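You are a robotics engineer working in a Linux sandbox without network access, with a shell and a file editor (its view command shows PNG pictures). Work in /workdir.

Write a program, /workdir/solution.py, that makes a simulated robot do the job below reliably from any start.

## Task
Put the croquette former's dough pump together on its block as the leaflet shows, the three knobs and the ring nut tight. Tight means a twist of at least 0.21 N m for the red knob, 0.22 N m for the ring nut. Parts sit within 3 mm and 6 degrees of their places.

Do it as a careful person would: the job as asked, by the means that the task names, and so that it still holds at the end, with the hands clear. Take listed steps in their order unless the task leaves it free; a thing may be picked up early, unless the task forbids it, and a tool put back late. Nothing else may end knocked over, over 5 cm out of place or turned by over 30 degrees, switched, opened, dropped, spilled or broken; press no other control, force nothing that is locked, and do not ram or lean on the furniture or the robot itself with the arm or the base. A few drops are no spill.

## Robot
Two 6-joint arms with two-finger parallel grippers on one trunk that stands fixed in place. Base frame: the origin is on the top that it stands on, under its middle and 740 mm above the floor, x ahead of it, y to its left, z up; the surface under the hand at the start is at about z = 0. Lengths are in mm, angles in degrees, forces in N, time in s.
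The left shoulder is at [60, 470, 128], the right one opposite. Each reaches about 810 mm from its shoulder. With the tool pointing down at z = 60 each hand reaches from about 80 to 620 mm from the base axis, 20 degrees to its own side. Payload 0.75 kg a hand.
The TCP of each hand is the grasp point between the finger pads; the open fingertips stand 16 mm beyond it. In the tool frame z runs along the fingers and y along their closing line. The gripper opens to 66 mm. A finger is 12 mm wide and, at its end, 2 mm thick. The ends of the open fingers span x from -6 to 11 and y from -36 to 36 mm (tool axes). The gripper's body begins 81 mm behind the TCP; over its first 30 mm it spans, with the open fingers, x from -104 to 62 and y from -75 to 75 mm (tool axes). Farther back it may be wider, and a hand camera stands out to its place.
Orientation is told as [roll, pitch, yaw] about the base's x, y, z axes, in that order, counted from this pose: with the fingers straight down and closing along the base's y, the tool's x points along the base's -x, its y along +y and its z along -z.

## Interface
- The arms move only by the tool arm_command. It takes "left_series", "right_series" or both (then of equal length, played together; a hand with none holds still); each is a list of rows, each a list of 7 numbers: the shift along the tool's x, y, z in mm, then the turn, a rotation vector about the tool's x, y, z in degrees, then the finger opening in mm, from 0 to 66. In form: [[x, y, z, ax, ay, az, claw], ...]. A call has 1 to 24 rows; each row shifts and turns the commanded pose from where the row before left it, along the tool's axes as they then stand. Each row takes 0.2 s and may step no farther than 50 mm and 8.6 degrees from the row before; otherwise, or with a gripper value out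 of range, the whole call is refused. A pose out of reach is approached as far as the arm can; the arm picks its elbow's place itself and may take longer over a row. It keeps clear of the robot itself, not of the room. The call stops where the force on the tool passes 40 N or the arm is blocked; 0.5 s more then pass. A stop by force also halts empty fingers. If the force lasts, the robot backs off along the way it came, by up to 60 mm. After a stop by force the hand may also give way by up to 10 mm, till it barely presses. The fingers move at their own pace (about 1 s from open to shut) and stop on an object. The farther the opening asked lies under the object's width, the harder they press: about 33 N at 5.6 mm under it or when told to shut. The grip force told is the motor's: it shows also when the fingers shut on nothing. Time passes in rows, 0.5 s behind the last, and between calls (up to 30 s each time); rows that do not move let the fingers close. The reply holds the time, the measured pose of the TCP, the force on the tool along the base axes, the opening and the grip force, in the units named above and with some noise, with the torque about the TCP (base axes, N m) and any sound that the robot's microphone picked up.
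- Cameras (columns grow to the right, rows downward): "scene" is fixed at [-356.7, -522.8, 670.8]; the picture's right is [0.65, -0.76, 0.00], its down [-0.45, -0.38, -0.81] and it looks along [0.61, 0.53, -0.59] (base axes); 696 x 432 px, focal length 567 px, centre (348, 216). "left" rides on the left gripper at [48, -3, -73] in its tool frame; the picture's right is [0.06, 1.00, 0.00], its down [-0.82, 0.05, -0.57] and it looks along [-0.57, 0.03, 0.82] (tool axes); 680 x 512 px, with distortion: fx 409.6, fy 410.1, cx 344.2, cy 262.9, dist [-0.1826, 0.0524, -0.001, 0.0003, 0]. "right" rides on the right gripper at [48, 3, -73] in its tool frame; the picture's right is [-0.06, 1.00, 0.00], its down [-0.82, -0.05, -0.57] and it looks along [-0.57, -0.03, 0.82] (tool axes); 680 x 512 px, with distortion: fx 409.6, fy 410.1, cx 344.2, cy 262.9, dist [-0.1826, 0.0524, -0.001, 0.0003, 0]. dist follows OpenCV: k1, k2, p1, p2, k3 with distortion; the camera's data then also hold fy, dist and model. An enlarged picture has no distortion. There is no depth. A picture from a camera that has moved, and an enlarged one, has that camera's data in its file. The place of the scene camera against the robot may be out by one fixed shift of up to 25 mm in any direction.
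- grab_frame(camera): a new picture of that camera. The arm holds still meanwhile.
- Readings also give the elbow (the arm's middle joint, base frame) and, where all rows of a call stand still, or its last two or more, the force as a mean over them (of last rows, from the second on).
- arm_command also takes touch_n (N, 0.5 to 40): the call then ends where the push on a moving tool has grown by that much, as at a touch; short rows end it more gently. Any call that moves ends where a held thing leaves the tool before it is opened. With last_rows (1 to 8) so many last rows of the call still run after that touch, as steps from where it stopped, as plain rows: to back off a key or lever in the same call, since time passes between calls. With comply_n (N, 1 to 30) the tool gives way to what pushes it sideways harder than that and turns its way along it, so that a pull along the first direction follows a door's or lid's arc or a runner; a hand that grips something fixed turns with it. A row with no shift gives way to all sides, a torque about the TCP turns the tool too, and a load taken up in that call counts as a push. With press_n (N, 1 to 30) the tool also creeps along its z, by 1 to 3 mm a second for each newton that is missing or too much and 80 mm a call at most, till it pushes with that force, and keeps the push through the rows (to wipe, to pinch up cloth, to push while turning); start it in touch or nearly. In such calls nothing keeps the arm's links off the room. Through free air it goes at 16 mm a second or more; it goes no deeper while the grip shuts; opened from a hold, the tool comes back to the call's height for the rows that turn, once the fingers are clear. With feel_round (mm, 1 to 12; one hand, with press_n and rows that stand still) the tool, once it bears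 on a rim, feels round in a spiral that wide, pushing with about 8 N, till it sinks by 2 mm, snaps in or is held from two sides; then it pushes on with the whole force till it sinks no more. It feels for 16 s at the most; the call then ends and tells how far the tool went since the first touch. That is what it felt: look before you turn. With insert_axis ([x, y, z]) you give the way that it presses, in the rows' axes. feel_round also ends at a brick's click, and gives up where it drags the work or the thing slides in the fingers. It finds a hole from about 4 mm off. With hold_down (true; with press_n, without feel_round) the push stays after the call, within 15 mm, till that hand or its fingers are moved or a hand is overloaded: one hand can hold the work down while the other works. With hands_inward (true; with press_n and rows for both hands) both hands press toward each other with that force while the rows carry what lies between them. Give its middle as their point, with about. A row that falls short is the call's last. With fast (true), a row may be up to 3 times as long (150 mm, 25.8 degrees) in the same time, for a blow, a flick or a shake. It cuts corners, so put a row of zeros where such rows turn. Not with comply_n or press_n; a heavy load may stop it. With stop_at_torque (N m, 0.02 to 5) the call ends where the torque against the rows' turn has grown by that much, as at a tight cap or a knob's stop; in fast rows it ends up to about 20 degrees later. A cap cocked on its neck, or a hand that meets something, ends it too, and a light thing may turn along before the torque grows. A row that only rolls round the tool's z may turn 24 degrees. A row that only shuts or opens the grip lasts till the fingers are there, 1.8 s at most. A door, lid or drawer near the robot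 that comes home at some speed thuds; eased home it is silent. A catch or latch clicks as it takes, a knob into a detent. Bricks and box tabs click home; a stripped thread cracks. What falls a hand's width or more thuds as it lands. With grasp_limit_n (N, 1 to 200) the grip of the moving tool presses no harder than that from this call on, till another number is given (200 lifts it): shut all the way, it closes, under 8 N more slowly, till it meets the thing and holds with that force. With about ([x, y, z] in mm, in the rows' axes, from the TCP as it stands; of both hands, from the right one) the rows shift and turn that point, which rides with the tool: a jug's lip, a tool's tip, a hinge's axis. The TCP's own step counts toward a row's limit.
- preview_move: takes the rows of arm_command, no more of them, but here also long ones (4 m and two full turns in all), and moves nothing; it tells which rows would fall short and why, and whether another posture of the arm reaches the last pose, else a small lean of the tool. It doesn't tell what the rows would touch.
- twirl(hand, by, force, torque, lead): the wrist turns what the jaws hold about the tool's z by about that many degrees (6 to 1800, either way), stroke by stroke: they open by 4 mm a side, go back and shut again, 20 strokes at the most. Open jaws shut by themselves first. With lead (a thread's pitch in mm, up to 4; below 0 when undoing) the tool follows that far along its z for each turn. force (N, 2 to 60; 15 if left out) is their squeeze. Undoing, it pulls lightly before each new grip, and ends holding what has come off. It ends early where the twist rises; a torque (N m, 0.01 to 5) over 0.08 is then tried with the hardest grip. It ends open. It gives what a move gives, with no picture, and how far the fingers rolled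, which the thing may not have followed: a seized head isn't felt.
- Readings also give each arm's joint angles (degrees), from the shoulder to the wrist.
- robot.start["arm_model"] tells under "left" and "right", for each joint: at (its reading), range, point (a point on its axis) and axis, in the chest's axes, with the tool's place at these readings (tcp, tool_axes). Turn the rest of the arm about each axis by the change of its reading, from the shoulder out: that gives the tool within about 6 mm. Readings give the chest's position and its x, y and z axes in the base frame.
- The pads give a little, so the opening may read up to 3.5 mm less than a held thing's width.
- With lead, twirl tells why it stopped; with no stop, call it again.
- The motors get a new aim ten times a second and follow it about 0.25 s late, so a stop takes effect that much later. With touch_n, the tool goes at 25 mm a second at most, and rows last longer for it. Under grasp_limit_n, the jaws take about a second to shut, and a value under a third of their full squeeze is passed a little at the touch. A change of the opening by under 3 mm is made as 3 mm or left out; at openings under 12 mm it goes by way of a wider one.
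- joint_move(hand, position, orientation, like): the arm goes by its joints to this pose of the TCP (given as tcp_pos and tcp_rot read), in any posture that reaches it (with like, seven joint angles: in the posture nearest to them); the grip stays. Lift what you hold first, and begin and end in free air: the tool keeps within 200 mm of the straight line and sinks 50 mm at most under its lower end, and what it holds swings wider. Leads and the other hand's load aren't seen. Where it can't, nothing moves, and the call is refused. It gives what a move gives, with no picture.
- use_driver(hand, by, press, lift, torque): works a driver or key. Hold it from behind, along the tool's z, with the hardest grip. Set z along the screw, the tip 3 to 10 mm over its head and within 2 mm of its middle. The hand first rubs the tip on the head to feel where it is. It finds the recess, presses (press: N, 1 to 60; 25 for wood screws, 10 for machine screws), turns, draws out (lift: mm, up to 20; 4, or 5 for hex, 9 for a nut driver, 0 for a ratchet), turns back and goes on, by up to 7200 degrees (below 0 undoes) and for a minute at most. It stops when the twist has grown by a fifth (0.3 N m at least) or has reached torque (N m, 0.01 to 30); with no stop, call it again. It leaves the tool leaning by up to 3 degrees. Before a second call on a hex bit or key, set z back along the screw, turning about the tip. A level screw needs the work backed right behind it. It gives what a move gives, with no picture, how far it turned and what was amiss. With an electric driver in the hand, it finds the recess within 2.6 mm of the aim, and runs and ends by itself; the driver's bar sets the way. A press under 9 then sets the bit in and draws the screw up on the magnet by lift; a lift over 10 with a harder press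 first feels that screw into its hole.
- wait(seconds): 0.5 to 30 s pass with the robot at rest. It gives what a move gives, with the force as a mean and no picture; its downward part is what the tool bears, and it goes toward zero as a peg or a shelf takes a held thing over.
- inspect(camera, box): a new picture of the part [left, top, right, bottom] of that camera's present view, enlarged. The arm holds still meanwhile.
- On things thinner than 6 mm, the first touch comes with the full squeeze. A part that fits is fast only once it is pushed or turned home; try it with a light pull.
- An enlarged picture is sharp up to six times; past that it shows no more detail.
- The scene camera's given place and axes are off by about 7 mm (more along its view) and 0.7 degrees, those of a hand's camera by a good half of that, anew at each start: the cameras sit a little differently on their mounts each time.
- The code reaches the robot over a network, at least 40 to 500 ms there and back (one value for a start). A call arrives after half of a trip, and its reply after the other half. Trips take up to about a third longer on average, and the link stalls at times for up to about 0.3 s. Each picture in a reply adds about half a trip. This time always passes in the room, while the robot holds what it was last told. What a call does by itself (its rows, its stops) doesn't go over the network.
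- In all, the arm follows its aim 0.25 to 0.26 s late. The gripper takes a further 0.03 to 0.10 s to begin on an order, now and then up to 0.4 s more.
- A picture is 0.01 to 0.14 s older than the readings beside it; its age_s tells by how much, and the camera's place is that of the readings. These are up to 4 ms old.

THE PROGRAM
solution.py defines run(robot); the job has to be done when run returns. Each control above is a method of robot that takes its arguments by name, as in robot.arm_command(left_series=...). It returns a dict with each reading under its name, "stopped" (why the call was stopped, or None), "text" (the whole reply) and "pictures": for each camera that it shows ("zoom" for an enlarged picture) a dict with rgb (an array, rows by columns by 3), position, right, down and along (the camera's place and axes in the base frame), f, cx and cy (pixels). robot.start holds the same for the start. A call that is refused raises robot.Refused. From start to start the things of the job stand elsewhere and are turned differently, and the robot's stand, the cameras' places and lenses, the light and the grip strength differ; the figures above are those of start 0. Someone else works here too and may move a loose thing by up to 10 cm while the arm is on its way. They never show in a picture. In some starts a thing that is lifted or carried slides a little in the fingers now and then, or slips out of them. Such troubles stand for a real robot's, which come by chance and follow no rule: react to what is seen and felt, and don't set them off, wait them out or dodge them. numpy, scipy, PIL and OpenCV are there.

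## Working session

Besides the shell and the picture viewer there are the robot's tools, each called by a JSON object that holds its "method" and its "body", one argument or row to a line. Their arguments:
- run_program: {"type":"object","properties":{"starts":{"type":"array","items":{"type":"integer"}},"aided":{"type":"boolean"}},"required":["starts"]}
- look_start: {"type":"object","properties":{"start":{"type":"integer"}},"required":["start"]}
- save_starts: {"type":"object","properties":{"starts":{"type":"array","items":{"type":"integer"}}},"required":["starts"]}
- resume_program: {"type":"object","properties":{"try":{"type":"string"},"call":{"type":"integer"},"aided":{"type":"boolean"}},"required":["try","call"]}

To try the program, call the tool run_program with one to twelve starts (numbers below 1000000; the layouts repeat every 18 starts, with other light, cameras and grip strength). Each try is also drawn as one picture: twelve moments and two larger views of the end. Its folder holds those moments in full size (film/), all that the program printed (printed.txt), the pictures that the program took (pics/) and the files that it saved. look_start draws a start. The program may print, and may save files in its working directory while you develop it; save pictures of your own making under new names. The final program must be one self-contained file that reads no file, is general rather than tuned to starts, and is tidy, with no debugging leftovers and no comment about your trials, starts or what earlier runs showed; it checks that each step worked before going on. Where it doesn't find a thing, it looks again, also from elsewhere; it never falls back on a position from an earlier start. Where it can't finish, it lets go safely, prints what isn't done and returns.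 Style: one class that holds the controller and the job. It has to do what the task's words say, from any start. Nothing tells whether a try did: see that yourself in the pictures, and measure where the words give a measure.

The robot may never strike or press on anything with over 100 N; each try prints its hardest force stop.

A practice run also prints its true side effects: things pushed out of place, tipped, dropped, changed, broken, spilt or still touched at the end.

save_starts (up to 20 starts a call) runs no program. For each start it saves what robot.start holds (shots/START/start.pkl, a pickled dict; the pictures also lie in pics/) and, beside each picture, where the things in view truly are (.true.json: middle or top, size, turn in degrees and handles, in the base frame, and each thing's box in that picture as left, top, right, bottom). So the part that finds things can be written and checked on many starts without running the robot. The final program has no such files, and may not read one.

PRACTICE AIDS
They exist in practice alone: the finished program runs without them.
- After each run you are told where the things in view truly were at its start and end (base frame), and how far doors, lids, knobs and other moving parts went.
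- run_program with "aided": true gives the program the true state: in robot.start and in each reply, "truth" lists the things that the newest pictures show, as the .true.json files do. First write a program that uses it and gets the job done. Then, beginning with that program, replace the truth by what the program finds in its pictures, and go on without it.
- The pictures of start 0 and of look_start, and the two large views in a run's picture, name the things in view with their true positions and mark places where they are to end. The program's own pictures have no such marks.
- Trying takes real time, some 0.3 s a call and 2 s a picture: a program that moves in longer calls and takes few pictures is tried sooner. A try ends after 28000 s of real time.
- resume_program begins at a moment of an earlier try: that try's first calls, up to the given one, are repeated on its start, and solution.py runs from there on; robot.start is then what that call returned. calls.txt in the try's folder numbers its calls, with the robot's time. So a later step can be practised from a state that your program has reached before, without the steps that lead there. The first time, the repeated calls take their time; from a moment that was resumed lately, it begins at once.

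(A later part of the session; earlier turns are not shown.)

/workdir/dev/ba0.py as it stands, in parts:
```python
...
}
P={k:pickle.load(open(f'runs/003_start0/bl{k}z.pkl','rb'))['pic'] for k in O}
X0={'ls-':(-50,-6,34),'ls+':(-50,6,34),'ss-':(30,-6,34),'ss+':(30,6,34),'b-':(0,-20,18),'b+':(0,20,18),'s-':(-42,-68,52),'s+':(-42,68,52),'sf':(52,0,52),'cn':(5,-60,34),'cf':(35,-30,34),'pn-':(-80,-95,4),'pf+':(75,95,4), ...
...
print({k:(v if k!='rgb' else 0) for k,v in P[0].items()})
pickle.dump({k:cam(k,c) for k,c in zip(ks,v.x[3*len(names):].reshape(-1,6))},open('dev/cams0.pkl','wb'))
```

{"method": "run_program", "body": {
  "starts": [0,3],
  "aided": true
}}

```text
start 0: the program ran to its end; ended at 147 s after 121 calls; force stops 0; side effects: none; picture: runs/004_start0/film.png
truly, at the start (base frame, mm): gear shaft middle [268.0, -157.0, 28.0], turned -87.0 degrees; pump gear middle [313.0, -309.0, 16.0], turned 154.0 degrees; gear shaft middle [272.0, -217.0, 28.0], turned -87.0 degrees; pump gear middle [146.0, -18.0, 16.0], turned 122.0 degrees; pump cover middle [145.0, 268.0, 17.0], turned 81.0 degrees; filling tube middle [326.0, 130.0, 24.0], turned 161.0 degrees; nozzle seal middle [119.0, -300.0, 3.0], turned -151.0 degrees; dough nozzle middle [123.0, -132.0, 18.0], turned -121.0 degrees; red knob middle [337.0, 265.0, 12.0], turned 37.0 degrees; red knob middle [412.0, 257.0, 12.0], turned 120.0 degrees; red knob middle [465.0, 353.0, 12.0], turned -119.0 degrees; ring nut middle [584.0, -268.0, 8.0], turned 153.0 degrees; shaft block middle [270.0, -187.0, 10.0], turned -87.0 degrees; leaflet middle [617.0, -2.0, 133.0], turned -92.0 degrees
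truly, at the end (base frame, mm): gear shaft middle [268.0, -157.0, 28.0], turned -87.0 degrees; pump gear middle [313.0, -309.0, 16.0], turned 154.0 degrees; gear shaft middle [272.0, -217.0, 28.0], turned -87.0 degrees; pump gear middle [146.0, -18.0, 16.0], turned 122.0 degrees; pump cover middle [145.0, 268.0, 17.0], turned 81.0 degrees; filling tube middle [326.0, 130.0, 24.0], turned 161.0 degrees; nozzle seal middle [119.0, -300.0, 3.0], turned -151.0 degrees; dough nozzle middle [123.0, -132.0, 18.0], turned -121.0 degrees; red knob middle [337.0, 265.0, 12.0], turned 37.0 degrees; red knob middle [412.0, 257.0, 12.0], turned 120.0 degrees; red knob middle [465.0, 353.0, 12.0], turned -119.0 degrees; ring nut middle [584.0, -268.0, 8.0], turned 153.0 degrees; shaft block middle [270.0, -187.0, 10.0], turned -87.0 degrees; leaflet middle [617.0, -2.0, 133.0], turned -92.0 degrees
moved [-0.01  0.07 -0.12  0.04 -0.81 -0.09] t 117.5 [-3.0, -5.0, -0.6] [-0.01, 0.0, -0.01]
J 4 a -1 moved [ 0.    0.04 -0.07  0.03 -1.23  0.03] t 118.8 [0.0, -0.8, -0.4] [-0.05, 0.03, -0.02]
J 4 a -1.5 moved [-0.02  0.08 -0.14 -0.19 -1.24  0.  ] t 120.0 [0.7, 0.3, 1.1] [-0.05, 0.0, 0.02]
J 4 a -2 moved [ 0.03 -0.06  0.15  0.17 -2.24  0.05] t 121.2 [-0.1, 0.9, 0.3] [-0.01, 0.06, 0.01]
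J 4 a 1 moved [-0.03  0.03  0.06 -0.15  0.8  -0.03] t 122.5 [-0.1, -0.1, -0.1] [0.03, 0.01, 0.01]
J 4 a -1 moved [ 0.01 -0.02  0.04  0.11 -0.69  0.01] t 123.7 [-0.8, -1.2, -0.7] [0.01, -0.03, 0.01]
J 4 a 2 moved [ 0.01  0.02 -0.05 -0.03  1.61 -0.  ] t 124.9 [0.7, 0.9, 0.8] [0.04, -0.01, 0.0]
J 4 a -2 moved [-0.01 -0.05  0.14  0.03 -1.66  0.01] t 126.1 [-0.2, -0.7, -0.2] [-0.06, 0.0, 0.0]
go [290 -30 150] [ 0.  0. 45.] t 127.0 [290.9, -29.7, 148.8] [-0.1, 0.1, 45.1] F [0.1, 0.1, -0.5] T [-0.03, -0.02, -0.02] w 65.9 0.0 None
J 5 a 3 moved [-0.   -0.01 -0.01  0.2  -0.05  2.49] t 128.2 [0.2, -0.2, -0.3] [-0.04, 0.01, 0.06]
J 5 a 0.3 moved [ 0.01  0.01 -0.03 -0.09  0.06  0.51] t 129.4 [-1.5, -3.2, -0.3] [0.06, 0.0, 0.04]
J 5 a 0.6 moved [ 0.02 -0.04  0.06 -0.13 -0.08  0.62] t 130.6 [0.8, 2.4, -0.1] [-0.03, 0.04, 0.04]
J 5 a 1 moved [ 0.03  0.04 -0.07 -0.09  0.07  1.03] t 131.8 [0.8, -0.2, -0.2] [0.02, 0.01, 0.04]
J 5 a 1.5 moved [-0.01 -0.03  0.09  0.11 -0.32  1.69] t 133.1 [-0.5, -0.4, 0.7] [0.05, 0.02, 0.05]
J 5 a 2 moved [-0.    0.03 -0.06 -0.09  0.08  1.9 ] t 134.3 [-0.5, 1.5, -0.1] [-0.01, 0.05, 0.03]
J 5 a -3 moved [ 0.   -0.02  0.04 -0.04 -0.13 -1.99] t 135.5 [2.0, 2.2, 0.4] [-0.01, 0.05, -0.03]
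J 5 a -0.3 moved [ 0.02 -0.    0.02 -0.04 -0.11 -0.38] t 136.7 [2.3, 2.7, 0.2] [0.0, 0.03, -0.07]
J 5 a -0.6 moved [ 0.01 -0.04  0.02  0.27  0.12 -1.11] t 138.0 [1.3, 3.3, -0.1] [-0.05, 0.03, -0.04]
J 5 a -1 moved [-0.01 -0.02  0.03  0.   -0.01 -0.81] t 139.2 [0.9, 2.0, -0.2] [-0.03, 0.05, -0.05]
J 5 a -1.5 moved [ 0.    0.03  0.28 -0.09 -0.27 -1.69] t 140.6 [1.2, 4.2, -0.2] [0.02, 0.03, -0.07]
J 5 a -2 moved [ 0.02 -0.06  0.09 -0.06  0.09 -1.57] t 141.8 [-0.1, -0.1, -0.9] [0.04, 0.0, -0.05]
J 5 a 1 moved [-0.05  0.08 -0.21  0.03  0.54  0.15] t 143.1 [-2.2, -3.5, -1.7] [0.05, -0.03, 0.04]
J 5 a -1 moved [ 0.05 -0.07  0.09 -0.09 -0.31 -0.34] t 144.3 [-1.3, -2.1, -0.9] [0.04, 0.01, -0.02]
J 5 a 2 moved [-0.01  0.01 -0.06  0.1   0.33  1.29] t 145.6 [-0.7, -2.9, -1.2] [0.01, -0.01, 0.06]
J 5 a -2 moved [ 0.02 -0.    0.01  0.03 -0.23 -1.18] t 146.8 [-0.6, -3.3, -1.5] [0.05, -0.01, -0.02]

start 3: the program ran to its end; ended at 160 s after 121 calls; force stops 0; side effects: none; picture: runs/004_start3/film.png
truly, at the start (base frame, mm): gear shaft middle [371.0, -106.0, 28.0], turned -77.0 degrees; pump gear middle [201.0, -206.0, 16.0], turned 174.0 degrees; gear shaft middle [385.0, -164.0, 28.0], turned -77.0 degrees; pump gear middle [478.0, -245.0, 16.0], turned -65.0 degrees; pump cover middle [218.0, 335.0, 17.0], turned 75.0 degrees; filling tube middle [407.0, 267.0, 24.0], turned -59.0 degrees; nozzle seal middle [457.0, -62.0, 3.0], turned 130.0 degrees; dough nozzle middle [389.0, -297.0, 18.0], turned 94.0 degrees; red knob middle [451.0, 91.0, 12.0], turned 78.0 degrees; red knob middle [432.0, 157.0, 12.0], turned -60.0 degrees; red knob middle [394.0, 59.0, 12.0], turned 124.0 degrees; ring nut middle [79.0, -320.0, 8.0], turned 12.0 degrees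; shaft block middle [378.0, -135.0, 10.0], turned -77.0 degrees; leaflet middle [613.0, 34.0, 133.0], turned -88.0 degrees
truly, at the end (base frame, mm): gear shaft middle [371.0, -106.0, 28.0], turned -77.0 degrees; pump gear middle [201.0, -206.0, 16.0], turned 174.0 degrees; gear shaft middle [385.0, -164.0, 28.0], turned -77.0 degrees; pump gear middle [478.0, -245.0, 16.0], turned -65.0 degrees; pump cover middle [218.0, 335.0, 17.0], turned 75.0 degrees; filling tube middle [407.0, 267.0, 24.0], turned -59.0 degrees; dough nozzle middle [389.0, -297.0, 18.0], turned 94.0 degrees; red knob middle [451.0, 91.0, 12.0], turned 78.0 degrees; red knob middle [432.0, 157.0, 12.0], turned -60.0 degrees; red knob middle [394.0, 59.0, 12.0], turned 124.0 degrees; ring nut middle [79.0, -320.0, 8.0], turned 12.0 degrees; shaft block middle [378.0, -135.0, 10.0], turned -77.0 degrees; leaflet middle [613.0, 34.0, 133.0], turned -88.0 degrees
01  0.1  -0.17  0.04 -0.16  0.  ] t 127.9 [-2.4, -5.0, -1.3] [-0.03, -0.02, 0.04]
J 4 a -1 moved [-0.    0.03 -0.08 -0.01 -0.99  0.02] t 129.2 [-1.4, -1.8, -0.3] [-0.06, 0.0, 0.01]
J 4 a -1.5 moved [ 0.    0.06 -0.02  0.06 -1.2   0.03] t 130.6 [-2.3, -4.1, -1.1] [-0.02, 0.02, 0.01]
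J 4 a -2 moved [ 0.01 -0.07  0.1  -0.02 -2.12 -0.06] t 131.9 [-0.5, -2.5, -1.0] [-0.02, 0.05, 0.01]
J 4 a 1 moved [-0.    0.03  0.03 -0.01  0.26 -0.01] t 133.2 [-0.6, 1.3, -0.6] [0.03, -0.04, 0.03]
J 4 a -1 moved [ 0.01  0.1  -0.11  0.01 -0.3   0.01] t 134.6 [-2.0, -3.4, -0.9] [-0.08, 0.0, 0.02]
J 4 a 2 moved [ 0.   -0.08  0.11  0.01  1.02 -0.01] t 135.9 [1.2, 1.5, 0.6] [0.06, 0.02, 0.03]
J 4 a -2 moved [ 0.01 -0.01  0.05 -0.01 -1.08  0.02] t 137.2 [-0.8, -3.4, -1.6] [-0.03, 0.02, 0.01]
go [290 -30 150] [ 0.  0. 45.] t 138.2 [290.9, -29.9, 150.6] [0.0, -0.3, 44.9] F [-1.1, -2.6, -0.6] T [-0.07, 0.02, 0.06] w 65.9 0.1 None
J 5 a 3 moved [ 0.01 -0.   -0.02  0.1  -0.23  3.01] t 139.5 [-0.5, -1.2, 0.8] [-0.03, 0.01, 0.07]
J 5 a 0.3 moved [ 0.    0.05 -0.09 -0.    0.03  0.  ] t 140.8 [-1.2, -0.6, 0.0] [-0.06, 0.0, 0.09]
J 5 a 0.6 moved [ 0.   -0.04  0.09 -0.14 -0.11  0.91] t 142.1 [-1.3, -0.7, 1.1] [0.04, 0.08, 0.05]
J 5 a 1 moved [-0.01  0.04 -0.09  0.14  0.42  0.79] t 143.5 [-1.7, -4.0, -1.4] [-0.01, -0.06, 0.04]
J 5 a 1.5 moved [-0.01 -0.04  0.08  0.1  -0.31  1.39] t 144.8 [-1.7, -2.8, -0.7] [0.02, -0.04, 0.05]
J 5 a 2 moved [ 0.01  0.04 -0.08 -0.2   0.13  2.22] t 146.1 [-1.5, -2.7, -0.8] [0.01, 0.0, 0.06]
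J 5 a -3 moved [ 0.01 -0.02  0.03  0.07 -0.15 -2.39] t 147.4 [-1.6, -2.2, 0.8] [0.05, -0.05, -0.03]
J 5 a -0.3 moved [-0.    0.02 -0.04 -0.09  0.06  0.  ] t 148.8 [-0.1, -1.0, -0.3] [0.03, 0.05, -0.03]
J 5 a -0.6 moved [ 0.04  0.01 -0.02  0.04  0.1  -0.56] t 150.1 [-1.9, -1.9, -0.5] [0.0, -0.06, -0.06]
J 5 a -1 moved [-0.03 -0.01  0.04 -0.07 -0.22 -1.03] t 151.5 [1.5, 0.7, 0.8] [0.0, 0.03, -0.04]
J 5 a -1.5 moved [ 0.04  0.01  0.03  0.12  0.25 -1.77] t 152.8 [-1.7, -4.2, -0.9] [0.04, -0.04, -0.06]
J 5 a -2 moved [-0.05  0.05 -0.13  0.07 -0.05 -1.86] t 154.2 [-0.9, -0.9, 0.2] [-0.03, 0.08, -0.06]
J 5 a 1 moved [ 0.05  0.02 -0.03 -0.16 -0.15  0.26] t 155.5 [0.8, 0.7, 0.5] [0.0, 0.01, 0.05]
J 5 a -1 moved [ 0.01 -0.05  0.1   0.03  0.04 -0.3 ] t 156.8 [-0.8, -2.2, -0.4] [-0.01, 0.03, -0.02]
J 5 a 2 moved [ 0.02  0.1  -0.16 -0.01  0.06  1.22] t 158.2 [-0.2, 0.8, 0.5] [-0.06, 0.01, 0.06]
J 5 a -2 moved [-0.06 -0.05  0.12  0.14 -0.01 -1.36] t 159.5 [0.4, 2.4, 0.4] [-0.04, 0.05, -0.03]
```

```bash
cd /workdir; ls runs; cut -c1-125 runs/004_start0/printed.txt
```

```text
002_start0
003_start0
004_start0
004_start3
go [300 400 260] [0. 0. 0.] t 2.2 [301.4, 399.7, 259.5] [-0.6, 0.1, 0.2] F [2.4, -1.6, 1.9] T [-0.02, -0.04, 0.07] w 65.9 0.2
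go [290 -30 150] [ 0.  0. 45.] t 4.0 [290.9, -31.3, 147.8] [-0.5, 0.5, 44.5] F [-2.1, -3.4, -1.2] T [0.01, -0.01, -0.06] w 65
y+1 t 4.9 [291.2, -30.7, 148.1] [-0.5, 0.4, 44.5] F [-1.3, -3.8, -1.5] T [0.0, 0.01, -0.04] w 65.9 0.0 None
y+1 t 5.7 [291.0, -30.5, 148.1] [-0.5, 0.4, 44.5] F [-0.7, -2.0, -0.2] T [0.01, 0.03, -0.04] w 65.9 0.1 None
y+1 t 6.5 [290.5, -30.3, 148.3] [-0.5, 0.4, 44.6] F [-1.3, -4.1, -0.9] T [0.04, 0.03, -0.01] w 65.9 0.1 None
y+1 t 7.3 [289.7, -29.3, 149.2] [-0.5, 0.4, 44.7] F [-1.1, -4.5, -1.5] T [0.02, -0.02, 0.02] w 65.9 0.0 None
y+1 t 8.2 [289.7, -28.8, 149.3] [-0.4, 0.3, 44.8] F [-0.8, -1.1, 0.5] T [0.01, 0.05, 0.04] w 65.9 0.0 None
y+1 t 9.0 [288.1, -27.9, 149.3] [-0.4, 0.3, 45.0] F [-2.3, -3.9, -1.3] T [0.0, 0.02, 0.06] w 65.9 0.1 None
y+1 t 9.8 [286.7, -27.4, 149.5] [-0.5, 0.4, 45.0] F [-3.3, -5.6, -1.2] T [0.04, 0.01, 0.01] w 65.9 0.0 None
y+1 t 10.7 [286.6, -27.1, 149.6] [-0.5, 0.4, 45.0] F [-1.6, -4.5, -2.1] T [0.02, 0.02, 0.04] w 65.9 0.2 None
up2 t 11.5 [286.7, -26.7, 150.7] [-0.5, 0.3, 45.0] F [-2.6, -4.7, -1.8] T [0.06, 0.01, 0.07] w 65.9 0.1 None
up2 t 12.3 [286.5, -26.2, 152.4] [-0.5, 0.3, 45.0] F [-2.2, -4.2, -1.9] T [0.02, -0.01, 0.06] w 65.9 0.1 None
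up2 t 13.1 [286.5, -26.4, 154.8] [-0.5, 0.3, 45.0] F [-2.7, -4.9, -2.3] T [-0.01, 0.02, 0.05] w 65.9 0.0 None
up2 t 13.9 [286.3, -26.5, 156.0] [-0.5, 0.4, 45.0] F [-1.4, -4.2, -2.0] T [0.02, 0.02, 0.02] w 65.9 0.1 None
up2 t 14.8 [286.4, -26.4, 157.9] [-0.5, 0.4, 45.0] F [-1.5, -4.6, -0.7] T [0.04, 0.0, 0.02] w 65.9 0.1 None
up2 t 15.7 [286.1, -26.8, 158.1] [-0.5, 0.5, 45.0] F [-1.1, -2.7, -1.8] T [0.03, 0.0, 0.03] w 65.9 0.1 None
wait t 18.3 [286.1, -26.6, 158.4] [-0.5, 0.5, 45.0] F [-1.8, -2.0, -0.9] T [0.07, 0.0, 0.05] w 65.9 0.1 None
wait t 20.9 [286.3, -26.4, 158.8] [-0.5, 0.5, 45.0] F [-1.5, -2.0, -1.0] T [0.04, -0.01, 0.0] w 65.9 0.0 None
wait t 23.5 [286.2, -26.3, 159.1] [-0.5, 0.5, 45.0] F [-1.2, -2.4, -1.6] T [0.01, -0.01, 0.04] w 65.9 0.0 None
go [290 -30 150] [ 0.  0. 45.] t 24.4 [288.2, -26.3, 146.9] [-0.4, 0.1, 44.9] F [1.6, 5.1, 0.8] T [-0.04, 0.0, -0.07] w 65.9 
J 0 a 3 moved [ 2.43  0.06  0.45  0.28 -0.29 -0.38] t 25.7 [1.0, 1.3, 0.2] [0.0, -0.03, -0.04]
J 0 a 0.3 moved [ 0.17 -0.07  0.04 -0.03 -0.07 -0.03] t 26.9 [1.5, 3.2, 0.5] [-0.07, 0.0, 0.02]
J 0 a 0.6 moved [ 0.9  -0.02  0.07 -0.32 -0.06  0.02] t 28.1 [2.1, 1.7, -0.9] [-0.04, -0.02, 0.05]
J 0 a 1 moved [ 0.94 -0.03  0.    0.06 -0.09 -0.06] t 29.3 [3.3, 3.7, 0.2] [-0.03, 0.01, 0.08]
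J 0 a 1.5 moved [ 1.57  0.01 -0.04  0.03  0.12  0.07] t 30.6 [-0.1, 2.3, -0.3] [0.07, 0.01, 0.01]
J 0 a 2 moved [ 2.07 -0.01  0.02 -0.09 -0.29 -0.02] t 31.8 [1.4, 4.5, 0.1] [-0.03, 0.07, 0.0]
J 0 a -3 moved [-2.91 -0.   -0.03  0.03  0.13 -0.01] t 33.0 [1.1, 3.8, 0.7] [-0.02, 0.05, 0.01]
J 0 a -0.3 moved [-0.03 -0.02 -0.01  0.06  0.22 -0.04] t 34.2 [-0.3, -0.8, -0.9] [0.02, -0.03, 0.05]
J 0 a -0.6 moved [-0.6  -0.02 -0.06  0.1   0.05 -0.  ] t 35.4 [1.9, 1.7, -1.0] [-0.02, 0.04, -0.01]
J 0 a -1 moved [-1.09 -0.09  0.13 -0.03 -0.13  0.01] t 36.6 [0.8, 1.4, -0.2] [-0.04, 0.04, 0.02]
J 0 a -1.5 moved [-1.4  -0.01 -0.06 -0.03 -0.03  0.  ] t 37.9 [1.3, 4.0, -0.2] [-0.04, 0.03, -0.05]
J 0 a -2 moved [-2.12 -0.07  0.1   0.26 -0.21 -0.03] t 39.1 [2.4, 4.0, 0.8] [-0.02, 0.01, -0.02]
J 0 a 1 moved [ 0.55  0.02 -0.03 -0.1   0.68  0.05] t 40.4 [-0.8, -2.2, -1.3] [0.01, -0.02, 0.04]
J 0 a -1 moved [-0.47  0.02 -0.09  0.04 -0.15  0.03] t 41.6 [0.1, 0.2, -0.3] [-0.03, 0.0, -0.04]
J 0 a 2 moved [ 1.54 -0.06  0.09 -0.19 -0.28  0.05] t 42.8 [1.2, 1.0, -0.2] [-0.03, 0.02, 0.03]
J 0 a -2 moved [-1.61 -0.01 -0.04 -0.04  0.27 -0.11] t 44.1 [0.8, 1.6, 0.1] [0.0, 0.01, 0.03]
go [290 -30 150] [ 0.  0. 45.] t 44.9 [290.2, -28.6, 147.0] [0.1, 0.2, 44.8] F [1.8, 3.2, -0.6] T [-0.01, 0.01, -0.03] w 65.9
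J 1 a 3 moved [-0.02  1.75  0.06 -0.21 -0.16 -0.01] t 46.1 [-1.2, -1.9, -0.3] [0.05, -0.02, -0.01]
J 1 a 0.3 moved [-0.05  0.29 -0.04  0.21  0.1  -0.06] t 47.3 [-1.1, -1.5, 0.7] [-0.07, -0.01, 0.01]
J 1 a 0.6 moved [ 0.    0.6   0.06 -0.11  0.01 -0.  ] t 48.6 [-1.7, -2.7, 0.3] [0.02, -0.02, -0.01]
J 1 a 1 moved [ 0.02  1.08 -0.08  0.05  0.13  0.1 ] t 49.8 [-1.5, -1.6, 0.3] [0.06, 0.0, -0.03]
J 1 a 1.5 moved [-0.06  1.56  0.02  0.    0.1  -0.1 ] t 51.0 [-1.7, -3.7, -0.5] [0.03, 0.0, -0.02]
J 1 a 2 moved [-0.01  2.03 -0.1   0.11  0.03  0.02] t 52.4 [-2.2, -4.6, -0.7] [0.04, -0.04, -0.02]
J 1 a -3 moved [ 0.03 -1.76 -0.01 -0.07 -0.09 -0.01] t 53.6 [1.4, 3.7, 0.1] [0.03, 0.04, -0.02]
J 1 a -0.3 moved [ 0.03 -0.31  0.03 -0.02 -0.13  0.04] t 54.9 [1.3, 2.8, -0.6] [0.04, 0.0, 0.03]
J 1 a -0.6 moved [-0.04 -0.5   0.08  0.03  0.2  -0.03] t 56.1 [1.7, 3.2, -0.3] [-0.05, 0.03, -0.02]
J 1 a -1 moved [ 0.   -1.17  0.06 -0.04 -0.34  0.04] t 57.3 [0.9, 4.5, 0.2] [-0.07, -0.01, -0.01]
J 1 a -1.5 moved [-0.03 -1.43 -0.16  0.2   0.27 -0.11] t 58.5 [1.8, 3.1, 0.5] [-0.01, 0.03, -0.02]
J 1 a -2 moved [ 0.03 -2.01  0.11 -0.22 -0.13  0.05] t 59.8 [2.2, 4.1, 0.1] [-0.03, -0.01, -0.01]
J 1 a 1 moved [-0.01 -0.06  0.04  0.1  -0.01 -0.01] t 61.0 [0.5, 1.2, 0.8] [-0.03, 0.0, -0.01]
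J 1 a -1 moved [-0.    0.01 -0.06  0.16  0.21 -0.01] t 62.3 [1.1, 1.3, -0.2] [0.01, -0.03, -0.05]
J 1 a 2 moved [-0.02  0.43  0.14 -0.16 -0.42  0.09] t 63.6 [-0.2, -0.6, 0.9] [-0.01, 0.05, -0.01]
J 1 a -2 moved [-0.04  0.02 -0.3   0.05  0.78 -0.14] t 64.8 [0.2, -1.2, -1.1] [0.05, 0.01, -0.03]
go [290 -30 150] [ 0.  0. 45.] t 65.7 [292.0, -28.0, 154.0] [0.3, -1.0, 44.8] F [1.9, 4.8, 0.4] T [-0.04, 0.01, -0.04] w 65.9
J 2 a 3 moved [-0.02 -0.23  2.9  -0.01 -0.04  0.08] t 66.9 [2.4, 4.2, 1.1] [0.04, -0.01, -0.01]
J 2 a 0.3 moved [-0.01 -0.14  0.83 -0.01 -0.37 -0.02] t 68.1 [2.6, 5.3, 0.7] [-0.03, 0.05, 0.01]
J 2 a 0.6 moved [-0.   -0.    0.49 -0.07 -0.05 -0.  ] t 69.4 [2.4, 4.7, 0.9] [0.04, 0.03, 0.04]
J 2 a 1 moved [-0.01 -0.03  0.97  0.02  0.1  -0.02] t 70.6 [2.4, 4.7, 0.1] [-0.01, -0.03, 0.02]
J 2 a 1.5 moved [-0.01  0.03  1.14  0.17  0.35 -0.05] t 71.8 [1.4, 2.7, -0.8] [0.01, 0.0, -0.03]
J 2 a 2 moved [-0.   -0.09  1.93 -0.28 -0.07 -0.04] t 73.0 [2.0, 3.8, 0.2] [0.03, 0.0, 0.02]
J 2 a -3 moved [ 0.01 -0.02 -1.97  0.06  0.18  0.06] t 74.2 [-1.2, -2.1, -2.4] [0.1, 0.02, 0.0]
J 2 a -0.3 moved [-0.   -0.01 -0.51 -0.03  0.11  0.01] t 75.4 [-0.7, -2.4, -2.5] [0.03, -0.04, 0.04]
J 2 a -0.6 moved [ 0.04  0.02 -0.72 -0.02 -0.03  0.05] t 76.7 [-0.3, 0.2, -1.3] [-0.02, 0.0, -0.01]
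J 2 a -1 moved [-0.04 -0.1  -0.67 -0.12 -0.25 -0.11] t 77.9 [-1.2, -1.9, -1.8] [-0.01, -0.01, 0.04]
J 2 a -1.5 moved [ 0.01  0.03 -1.46  0.18  0.01  0.02] t 79.1 [-0.9, -2.1, -0.8] [0.0, 0.0, 0.0]
J 2 a -2 moved [ 0.05 -0.02 -1.63 -0.03 -0.13  0.06] t 80.3 [-0.6, -2.6, -2.0] [-0.04, 0.01, -0.03]
J 2 a 1 moved [-0.    0.02 -0.04 -0.03 -0.07 -0.  ] t 81.6 [2.0, 3.9, 1.1] [0.04, -0.01, -0.02]
J 2 a -1 moved [-0.02 -0.08 -0.03  0.03  0.2  -0.03] t 82.8 [-1.0, -2.3, -2.1] [0.0, 0.05, 0.02]
J 2 a 2 moved [-0.01  0.01  1.21 -0.11 -0.24 -0.  ] t 84.0 [2.9, 3.7, 1.5] [-0.02, 0.02, 0.04]
J 2 a -2 moved [ 0.01  0.01 -1.47  0.05  0.29  0.  ] t 85.2 [-0.9, -1.7, -1.1] [-0.01, -0.01, 0.0]
go [290 -30 150] [ 0.  0. 45.] t 86.1 [290.4, -30.5, 157.7] [0.3, -0.9, 44.8] F [-1.8, -4.7, -1.1] T [-0.02, -0.02, -0.03] w 
J 3 a 3 moved [-0.04 -0.01 -0.05  2.85  0.11 -0.13] t 87.3 [-2.3, -4.2, -1.1] [0.01, -0.07, 0.06]
J 3 a 0.3 moved [-0.    0.1  -0.14  0.23 -0.24 -0.02] t 88.5 [-0.2, -0.3, 0.6] [-0.06, 0.01, 0.01]
J 3 a 0.6 moved [ 0.03 -0.01 -0.17  0.69  0.38  0.04] t 89.8 [-1.8, -5.0, -1.6] [0.02, -0.01, 0.04]
J 3 a 1 moved [-0.03  0.06 -0.09  0.95  0.05 -0.04] t 91.0 [-0.1, -2.8, -0.2] [-0.02, -0.01, 0.03]
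J 3 a 1.5 moved [ 0.05  0.01  0.04  1.46 -0.41 -0.  ] t 92.2 [-0.3, -0.3, 0.6] [-0.01, -0.04, 0.01]
J 3 a 2 moved [ 0.01  0.09 -0.14  1.93  0.18  0.02] t 93.5 [-1.3, -2.4, 0.0] [-0.02, -0.01, 0.01]
J 3 a -3 moved [-0.02 -0.13  0.18 -2.46 -0.22 -0.03] t 94.7 [1.1, 1.4, 0.8] [-0.03, 0.05, 0.01]
J 3 a -0.3 moved [-0.    0.09 -0.1  -0.42  0.35  0.04] t 95.9 [-2.1, -2.5, -0.5] [0.04, 0.0, 0.04]
J 3 a -0.6 moved [-0.   -0.01  0.01 -0.47 -0.17 -0.01] t 97.1 [0.0, -0.2, 0.3] [0.03, 0.0, 0.05]
J 3 a -1 moved [ 0.01  0.05 -0.08 -1.04  0.04  0.03] t 98.3 [-1.1, -2.0, -0.2] [0.03, 0.05, 0.03]
J 3 a -1.5 moved [-0.01 -0.06  0.11 -1.36 -0.04 -0.08] t 99.6 [-0.4, -1.2, -0.8] [0.05, 0.02, -0.03]
J 3 a -2 moved [-0.01  0.    0.   -1.83 -0.17  0.05] t 100.8 [-1.3, -1.7, 0.0] [0.03, 0.0, -0.01]
J 3 a 1 moved [ 0.02 -0.01  0.03  0.41 -0.05  0.  ] t 102.0 [0.6, 1.1, 0.3] [-0.02, -0.03, 0.06]
J 3 a -1 moved [-0.01  0.07 -0.1  -0.98  0.24 -0.07] t 103.2 [0.8, -0.4, 0.4] [-0.04, 0.05, -0.01]
J 3 a 2 moved [-0.   -0.01  0.06  1.96 -0.14  0.02] t 104.5 [-0.8, -1.2, 0.3] [0.0, -0.02, 0.0]
J 3 a -2 moved [ 0.02 -0.05  0.06 -1.64 -0.23  0.07] t 105.7 [-0.2, 1.5, 0.2] [0.02, 0.01, -0.01]
go [290 -30 150] [ 0.  0. 45.] t 106.5 [291.3, -29.8, 155.2] [0.1, -0.7, 45.1] F [0.5, 0.3, 1.1] T [-0.02, 0.04, -0.04] w 65.
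J 4 a 3 moved [ 0.01  0.21  0.05 -0.07  2.9  -0.01] t 107.7 [0.4, 1.3, 1.5] [-0.01, 0.03, 0.02]
J 4 a 0.3 moved [-0.01  0.04  0.02  0.08  0.54 -0.01] t 109.0 [-0.9, -1.0, -0.3] [0.06, -0.04, -0.01]
J 4 a 0.6 moved [ 0.02  0.06 -0.05 -0.04  0.52  0.01] t 110.2 [-0.3, 1.6, 1.6] [0.02, -0.01, -0.02]
J 4 a 1 moved [ 0.02  0.    0.16 -0.09  0.91 -0.01] t 111.4 [-0.3, 0.0, 0.3] [0.02, -0.02, 0.01]
J 4 a 1.5 moved [-0.03  0.04 -0.07  0.19  1.96  0.02] t 112.6 [-0.5, -2.9, 0.1] [0.05, 0.01, -0.02]
J 4 a 2 moved [-0.01 -0.    0.1  -0.22  1.86 -0.01] t 113.9 [-1.5, -3.7, -1.0] [0.04, -0.04, 0.01]
J 4 a -3 moved [ 0.03  0.02 -0.01  0.11 -2.67  0.05] t 115.1 [-1.8, -3.3, -0.4] [-0.05, -0.01, 0.01]
J 4 a -0.3 moved [-0.    0.19 -0.05  0.03 -0.04 -0.  ] t 116.3 [-3.1, -4.1, -1.0] [-0.08, 0.0, 0.01]
J 4 a -0.6 moved [-0.01  0.07 -0.12  0.04 -0.81 -0.09] t 117.5 [-3.0, -5.0, -0.6] [-0.01, 0.0, -0.01]
J 4 a -1 moved [ 0.    0.04 -0.07  0.03 -1.23  0.03] t 118.8 [0.0, -0.8, -0.4] [-0.05, 0.03, -0.02]
J 4 a -1.5 moved [-0.02  0.08 -0.14 -0.19 -1.24  0.  ] t 120.0 [0.7, 0.3, 1.1] [-0.05, 0.0, 0.02]
J 4 a -2 moved [ 0.03 -0.06  0.15  0.17 -2.24  0.05] t 121.2 [-0.1, 0.9, 0.3] [-0.01, 0.06, 0.01]
J 4 a 1 moved [-0.03  0.03  0.06 -0.15  0.8  -0.03] t 122.5 [-0.1, -0.1, -0.1] [0.03, 0.01, 0.01]
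J 4 a -1 moved [ 0.01 -0.02  0.04  0.11 -0.69  0.01] t 123.7 [-0.8, -1.2, -0.7] [0.01, -0.03, 0.01]
J 4 a 2 moved [ 0.01  0.02 -0.05 -0.03  1.61 -0.  ] t 124.9 [0.7, 0.9, 0.8] [0.04, -0.01, 0.0]
J 4 a -2 moved [-0.01 -0.05  0.14  0.03 -1.66  0.01] t 126.1 [-0.2, -0.7, -0.2] [-0.06, 0.0, 0.0]
go [290 -30 150] [ 0.  0. 45.] t 127.0 [290.9, -29.7, 148.8] [-0.1, 0.1, 45.1] F [0.1, 0.1, -0.5] T [-0.03, -0.02, -0.02] w 6
J 5 a 3 moved [-0.   -0.01 -0.01  0.2  -0.05  2.49] t 128.2 [0.2, -0.2, -0.3] [-0.04, 0.01, 0.06]
J 5 a 0.3 moved [ 0.01  0.01 -0.03 -0.09  0.06  0.51] t 129.4 [-1.5, -3.2, -0.3] [0.06, 0.0, 0.04]
J 5 a 0.6 moved [ 0.02 -0.04  0.06 -0.13 -0.08  0.62] t 130.6 [0.8, 2.4, -0.1] [-0.03, 0.04, 0.04]
J 5 a 1 moved [ 0.03  0.04 -0.07 -0.09  0.07  1.03] t 131.8 [0.8, -0.2, -0.2] [0.02, 0.01, 0.04]
J 5 a 1.5 moved [-0.01 -0.03  0.09  0.11 -0.32  1.69] t 133.1 [-0.5, -0.4, 0.7] [0.05, 0.02, 0.05]
J 5 a 2 moved [-0.    0.03 -0.06 -0.09  0.08  1.9 ] t 134.3 [-0.5, 1.5, -0.1] [-0.01, 0.05, 0.03]
J 5 a -3 moved [ 0.   -0.02  0.04 -0.04 -0.13 -1.99] t 135.5 [2.0, 2.2, 0.4] [-0.01, 0.05, -0.03]
J 5 a -0.3 moved [ 0.02 -0.    0.02 -0.04 -0.11 -0.38] t 136.7 [2.3, 2.7, 0.2] [0.0, 0.03, -0.07]
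J 5 a -0.6 moved [ 0.01 -0.04  0.02  0.27  0.12 -1.11] t 138.0 [1.3, 3.3, -0.1] [-0.05, 0.03, -0.04]
J 5 a -1 moved [-0.01 -0.02  0.03  0.   -0.01 -0.81] t 139.2 [0.9, 2.0, -0.2] [-0.03, 0.05, -0.05]
J 5 a -1.5 moved [ 0.    0.03  0.28 -0.09 -0.27 -1.69] t 140.6 [1.2, 4.2, -0.2] [0.02, 0.03, -0.07]
J 5 a -2 moved [ 0.02 -0.06  0.09 -0.06  0.09 -1.57] t 141.8 [-0.1, -0.1, -0.9] [0.04, 0.0, -0.05]
J 5 a 1 moved [-0.05  0.08 -0.21  0.03  0.54  0.15] t 143.1 [-2.2, -3.5, -1.7] [0.05, -0.03, 0.04]
J 5 a -1 moved [ 0.05 -0.07  0.09 -0.09 -0.31 -0.34] t 144.3 [-1.3, -2.1, -0.9] [0.04, 0.01, -0.02]
J 5 a 2 moved [-0.01  0.01 -0.06  0.1   0.33  1.29] t 145.6 [-0.7, -2.9, -1.2] [0.01, -0.01, 0.06]
J 5 a -2 moved [ 0.02 -0.    0.01  0.03 -0.23 -1.18] t 146.8 [-0.6, -3.3, -1.5] [0.05, -0.01, -0.02]
```

```bash
cd /workdir; sed -i 's/    p=P\[k\];R=np.c_\[p\[.right.\],p\[.down.\],p\[.along.\]\]/    p=P[k];R=Rot.from_matrix(np.c_[p["right"],p["down"],p["along"]]).as_matrix()/' dev/ba0.py; python3 dev/ba0.py | head -24; cat > dev/rect.py <<'E'
import numpy as np,pickle,cv2
C=pickle.load(open('dev/cams0.pkl','rb'))
s=5.;z=41
gx,gy=np.meshgrid(np.arange(-100,90,1/s),np.arange(-115,115,1/s),indexing='ij')
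acc=np.zeros(gx.shape,np.float32);n=np.zeros_like(acc)
for k,(R,t) in C.items():
    p=pickle.load(open(f'runs/003_start0/bl{k}z.pkl','rb'))['pic']
    q=(np.dstack([gx,gy,np.full_like(gx,z)])-t)@R
    u=(p['f']*q[...,0]/q[...,2]+p['cx']-.5).astype(np.float32);v=(p['f']*q[...,1]/q[...,2]+p['cy']-.5).astype(np.float32)
    g=cv2.remap(np.log(p['rgb'].mean(2).astype(np.float32)+10),u,v,cv2.INTER_LINEAR)
    g=cv2.GaussianBlur(g,(0,0),1)
    m=(u>3)&(u<676)&(v>3)&(v<508)
    acc+=m*np.minimum(np.hypot(cv2.Sobel(g,-1,1,0),cv2.Sobel(g,-1,0,1)),.4);n+=m
im=cv2.cvtColor(np.clip(acc/np.maximum(n,3)*800,0,255).astype(np.uint8),cv2.COLOR_GRAY2BGR)
for x in range(-100,90,20):
    cv2.line(im,(0,int((x+100)*s)),(2000,int((x+100)*s)),(0,90,0));cv2.putText(im,str(x),(0,int((x+100)*s)),0,.5,(0,255,255))
for y in range(-100,115,20):
    cv2.line(im,(int((y+115)*s),0),(int((y+115)*s),2000),(0,90,0));cv2.putText(im,str(y),(int((y+115)*s),15),0,.5,(0,255,255))
cv2.imwrite('view/a.png',im)
E
python3 dev/rect.py
```

```text
0.5752574306763167
ls- [-52.68  -6.02  40.53]
ls+ [-52.85   5.67  40.31]
ss- [31.21 -5.43 41.32]
ss+ [31.01  6.02 41.04]
b- [  0.   -20.    23.15]
b+ [-0.   20.   23.15]
s- [-46.87 -66.42  55.94]
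s+ [-47.41  65.88  55.94]
sf [48.56 -0.11 55.94]
cn [  2.73 -58.34  40.38]
cf [ 35.9  -34.26  41.11]
pn- [ -80.62 -102.2     4.  ]
pf+ [ 74.22 103.54   5.9 ]
out [ 36.93 -73.41  65.45]
0 [-0.98 -0.51  1.63] [-8.05 -7.68  3.97]
1 [-1.02 -0.9   1.89] [-9.65 -6.77  3.59]
3 [-1.15 -2.01  1.62] [-18.02  -5.51   3.17]
4 [-0.65 -0.89  1.48] [-14.06  -4.93   4.35]
5 [-1.08 -1.77  1.42] [-17.56  -2.83   4.48]
6 [-2.19 -1.06  1.62] [-9.71 -0.97  6.1 ]
7 [-1.73 -0.56  1.12] [-9.36 -6.57  6.1 ]
11 [ 0.03 -1.    1.58] [-8.22  3.03  1.38]
{'position': array([209.2,   1. , 274.6]), 'right': array([-0.06,  1.  ,  0.  ]), 'down': array([0.82, 0.04, 0.58]), 'along': array([ 0.58,  0.04, -0.82]), 'f': 738.4, 'cx': 349.2, 'cy': 506.3, 'age_s': 0.041, 'rgb': 0}
```

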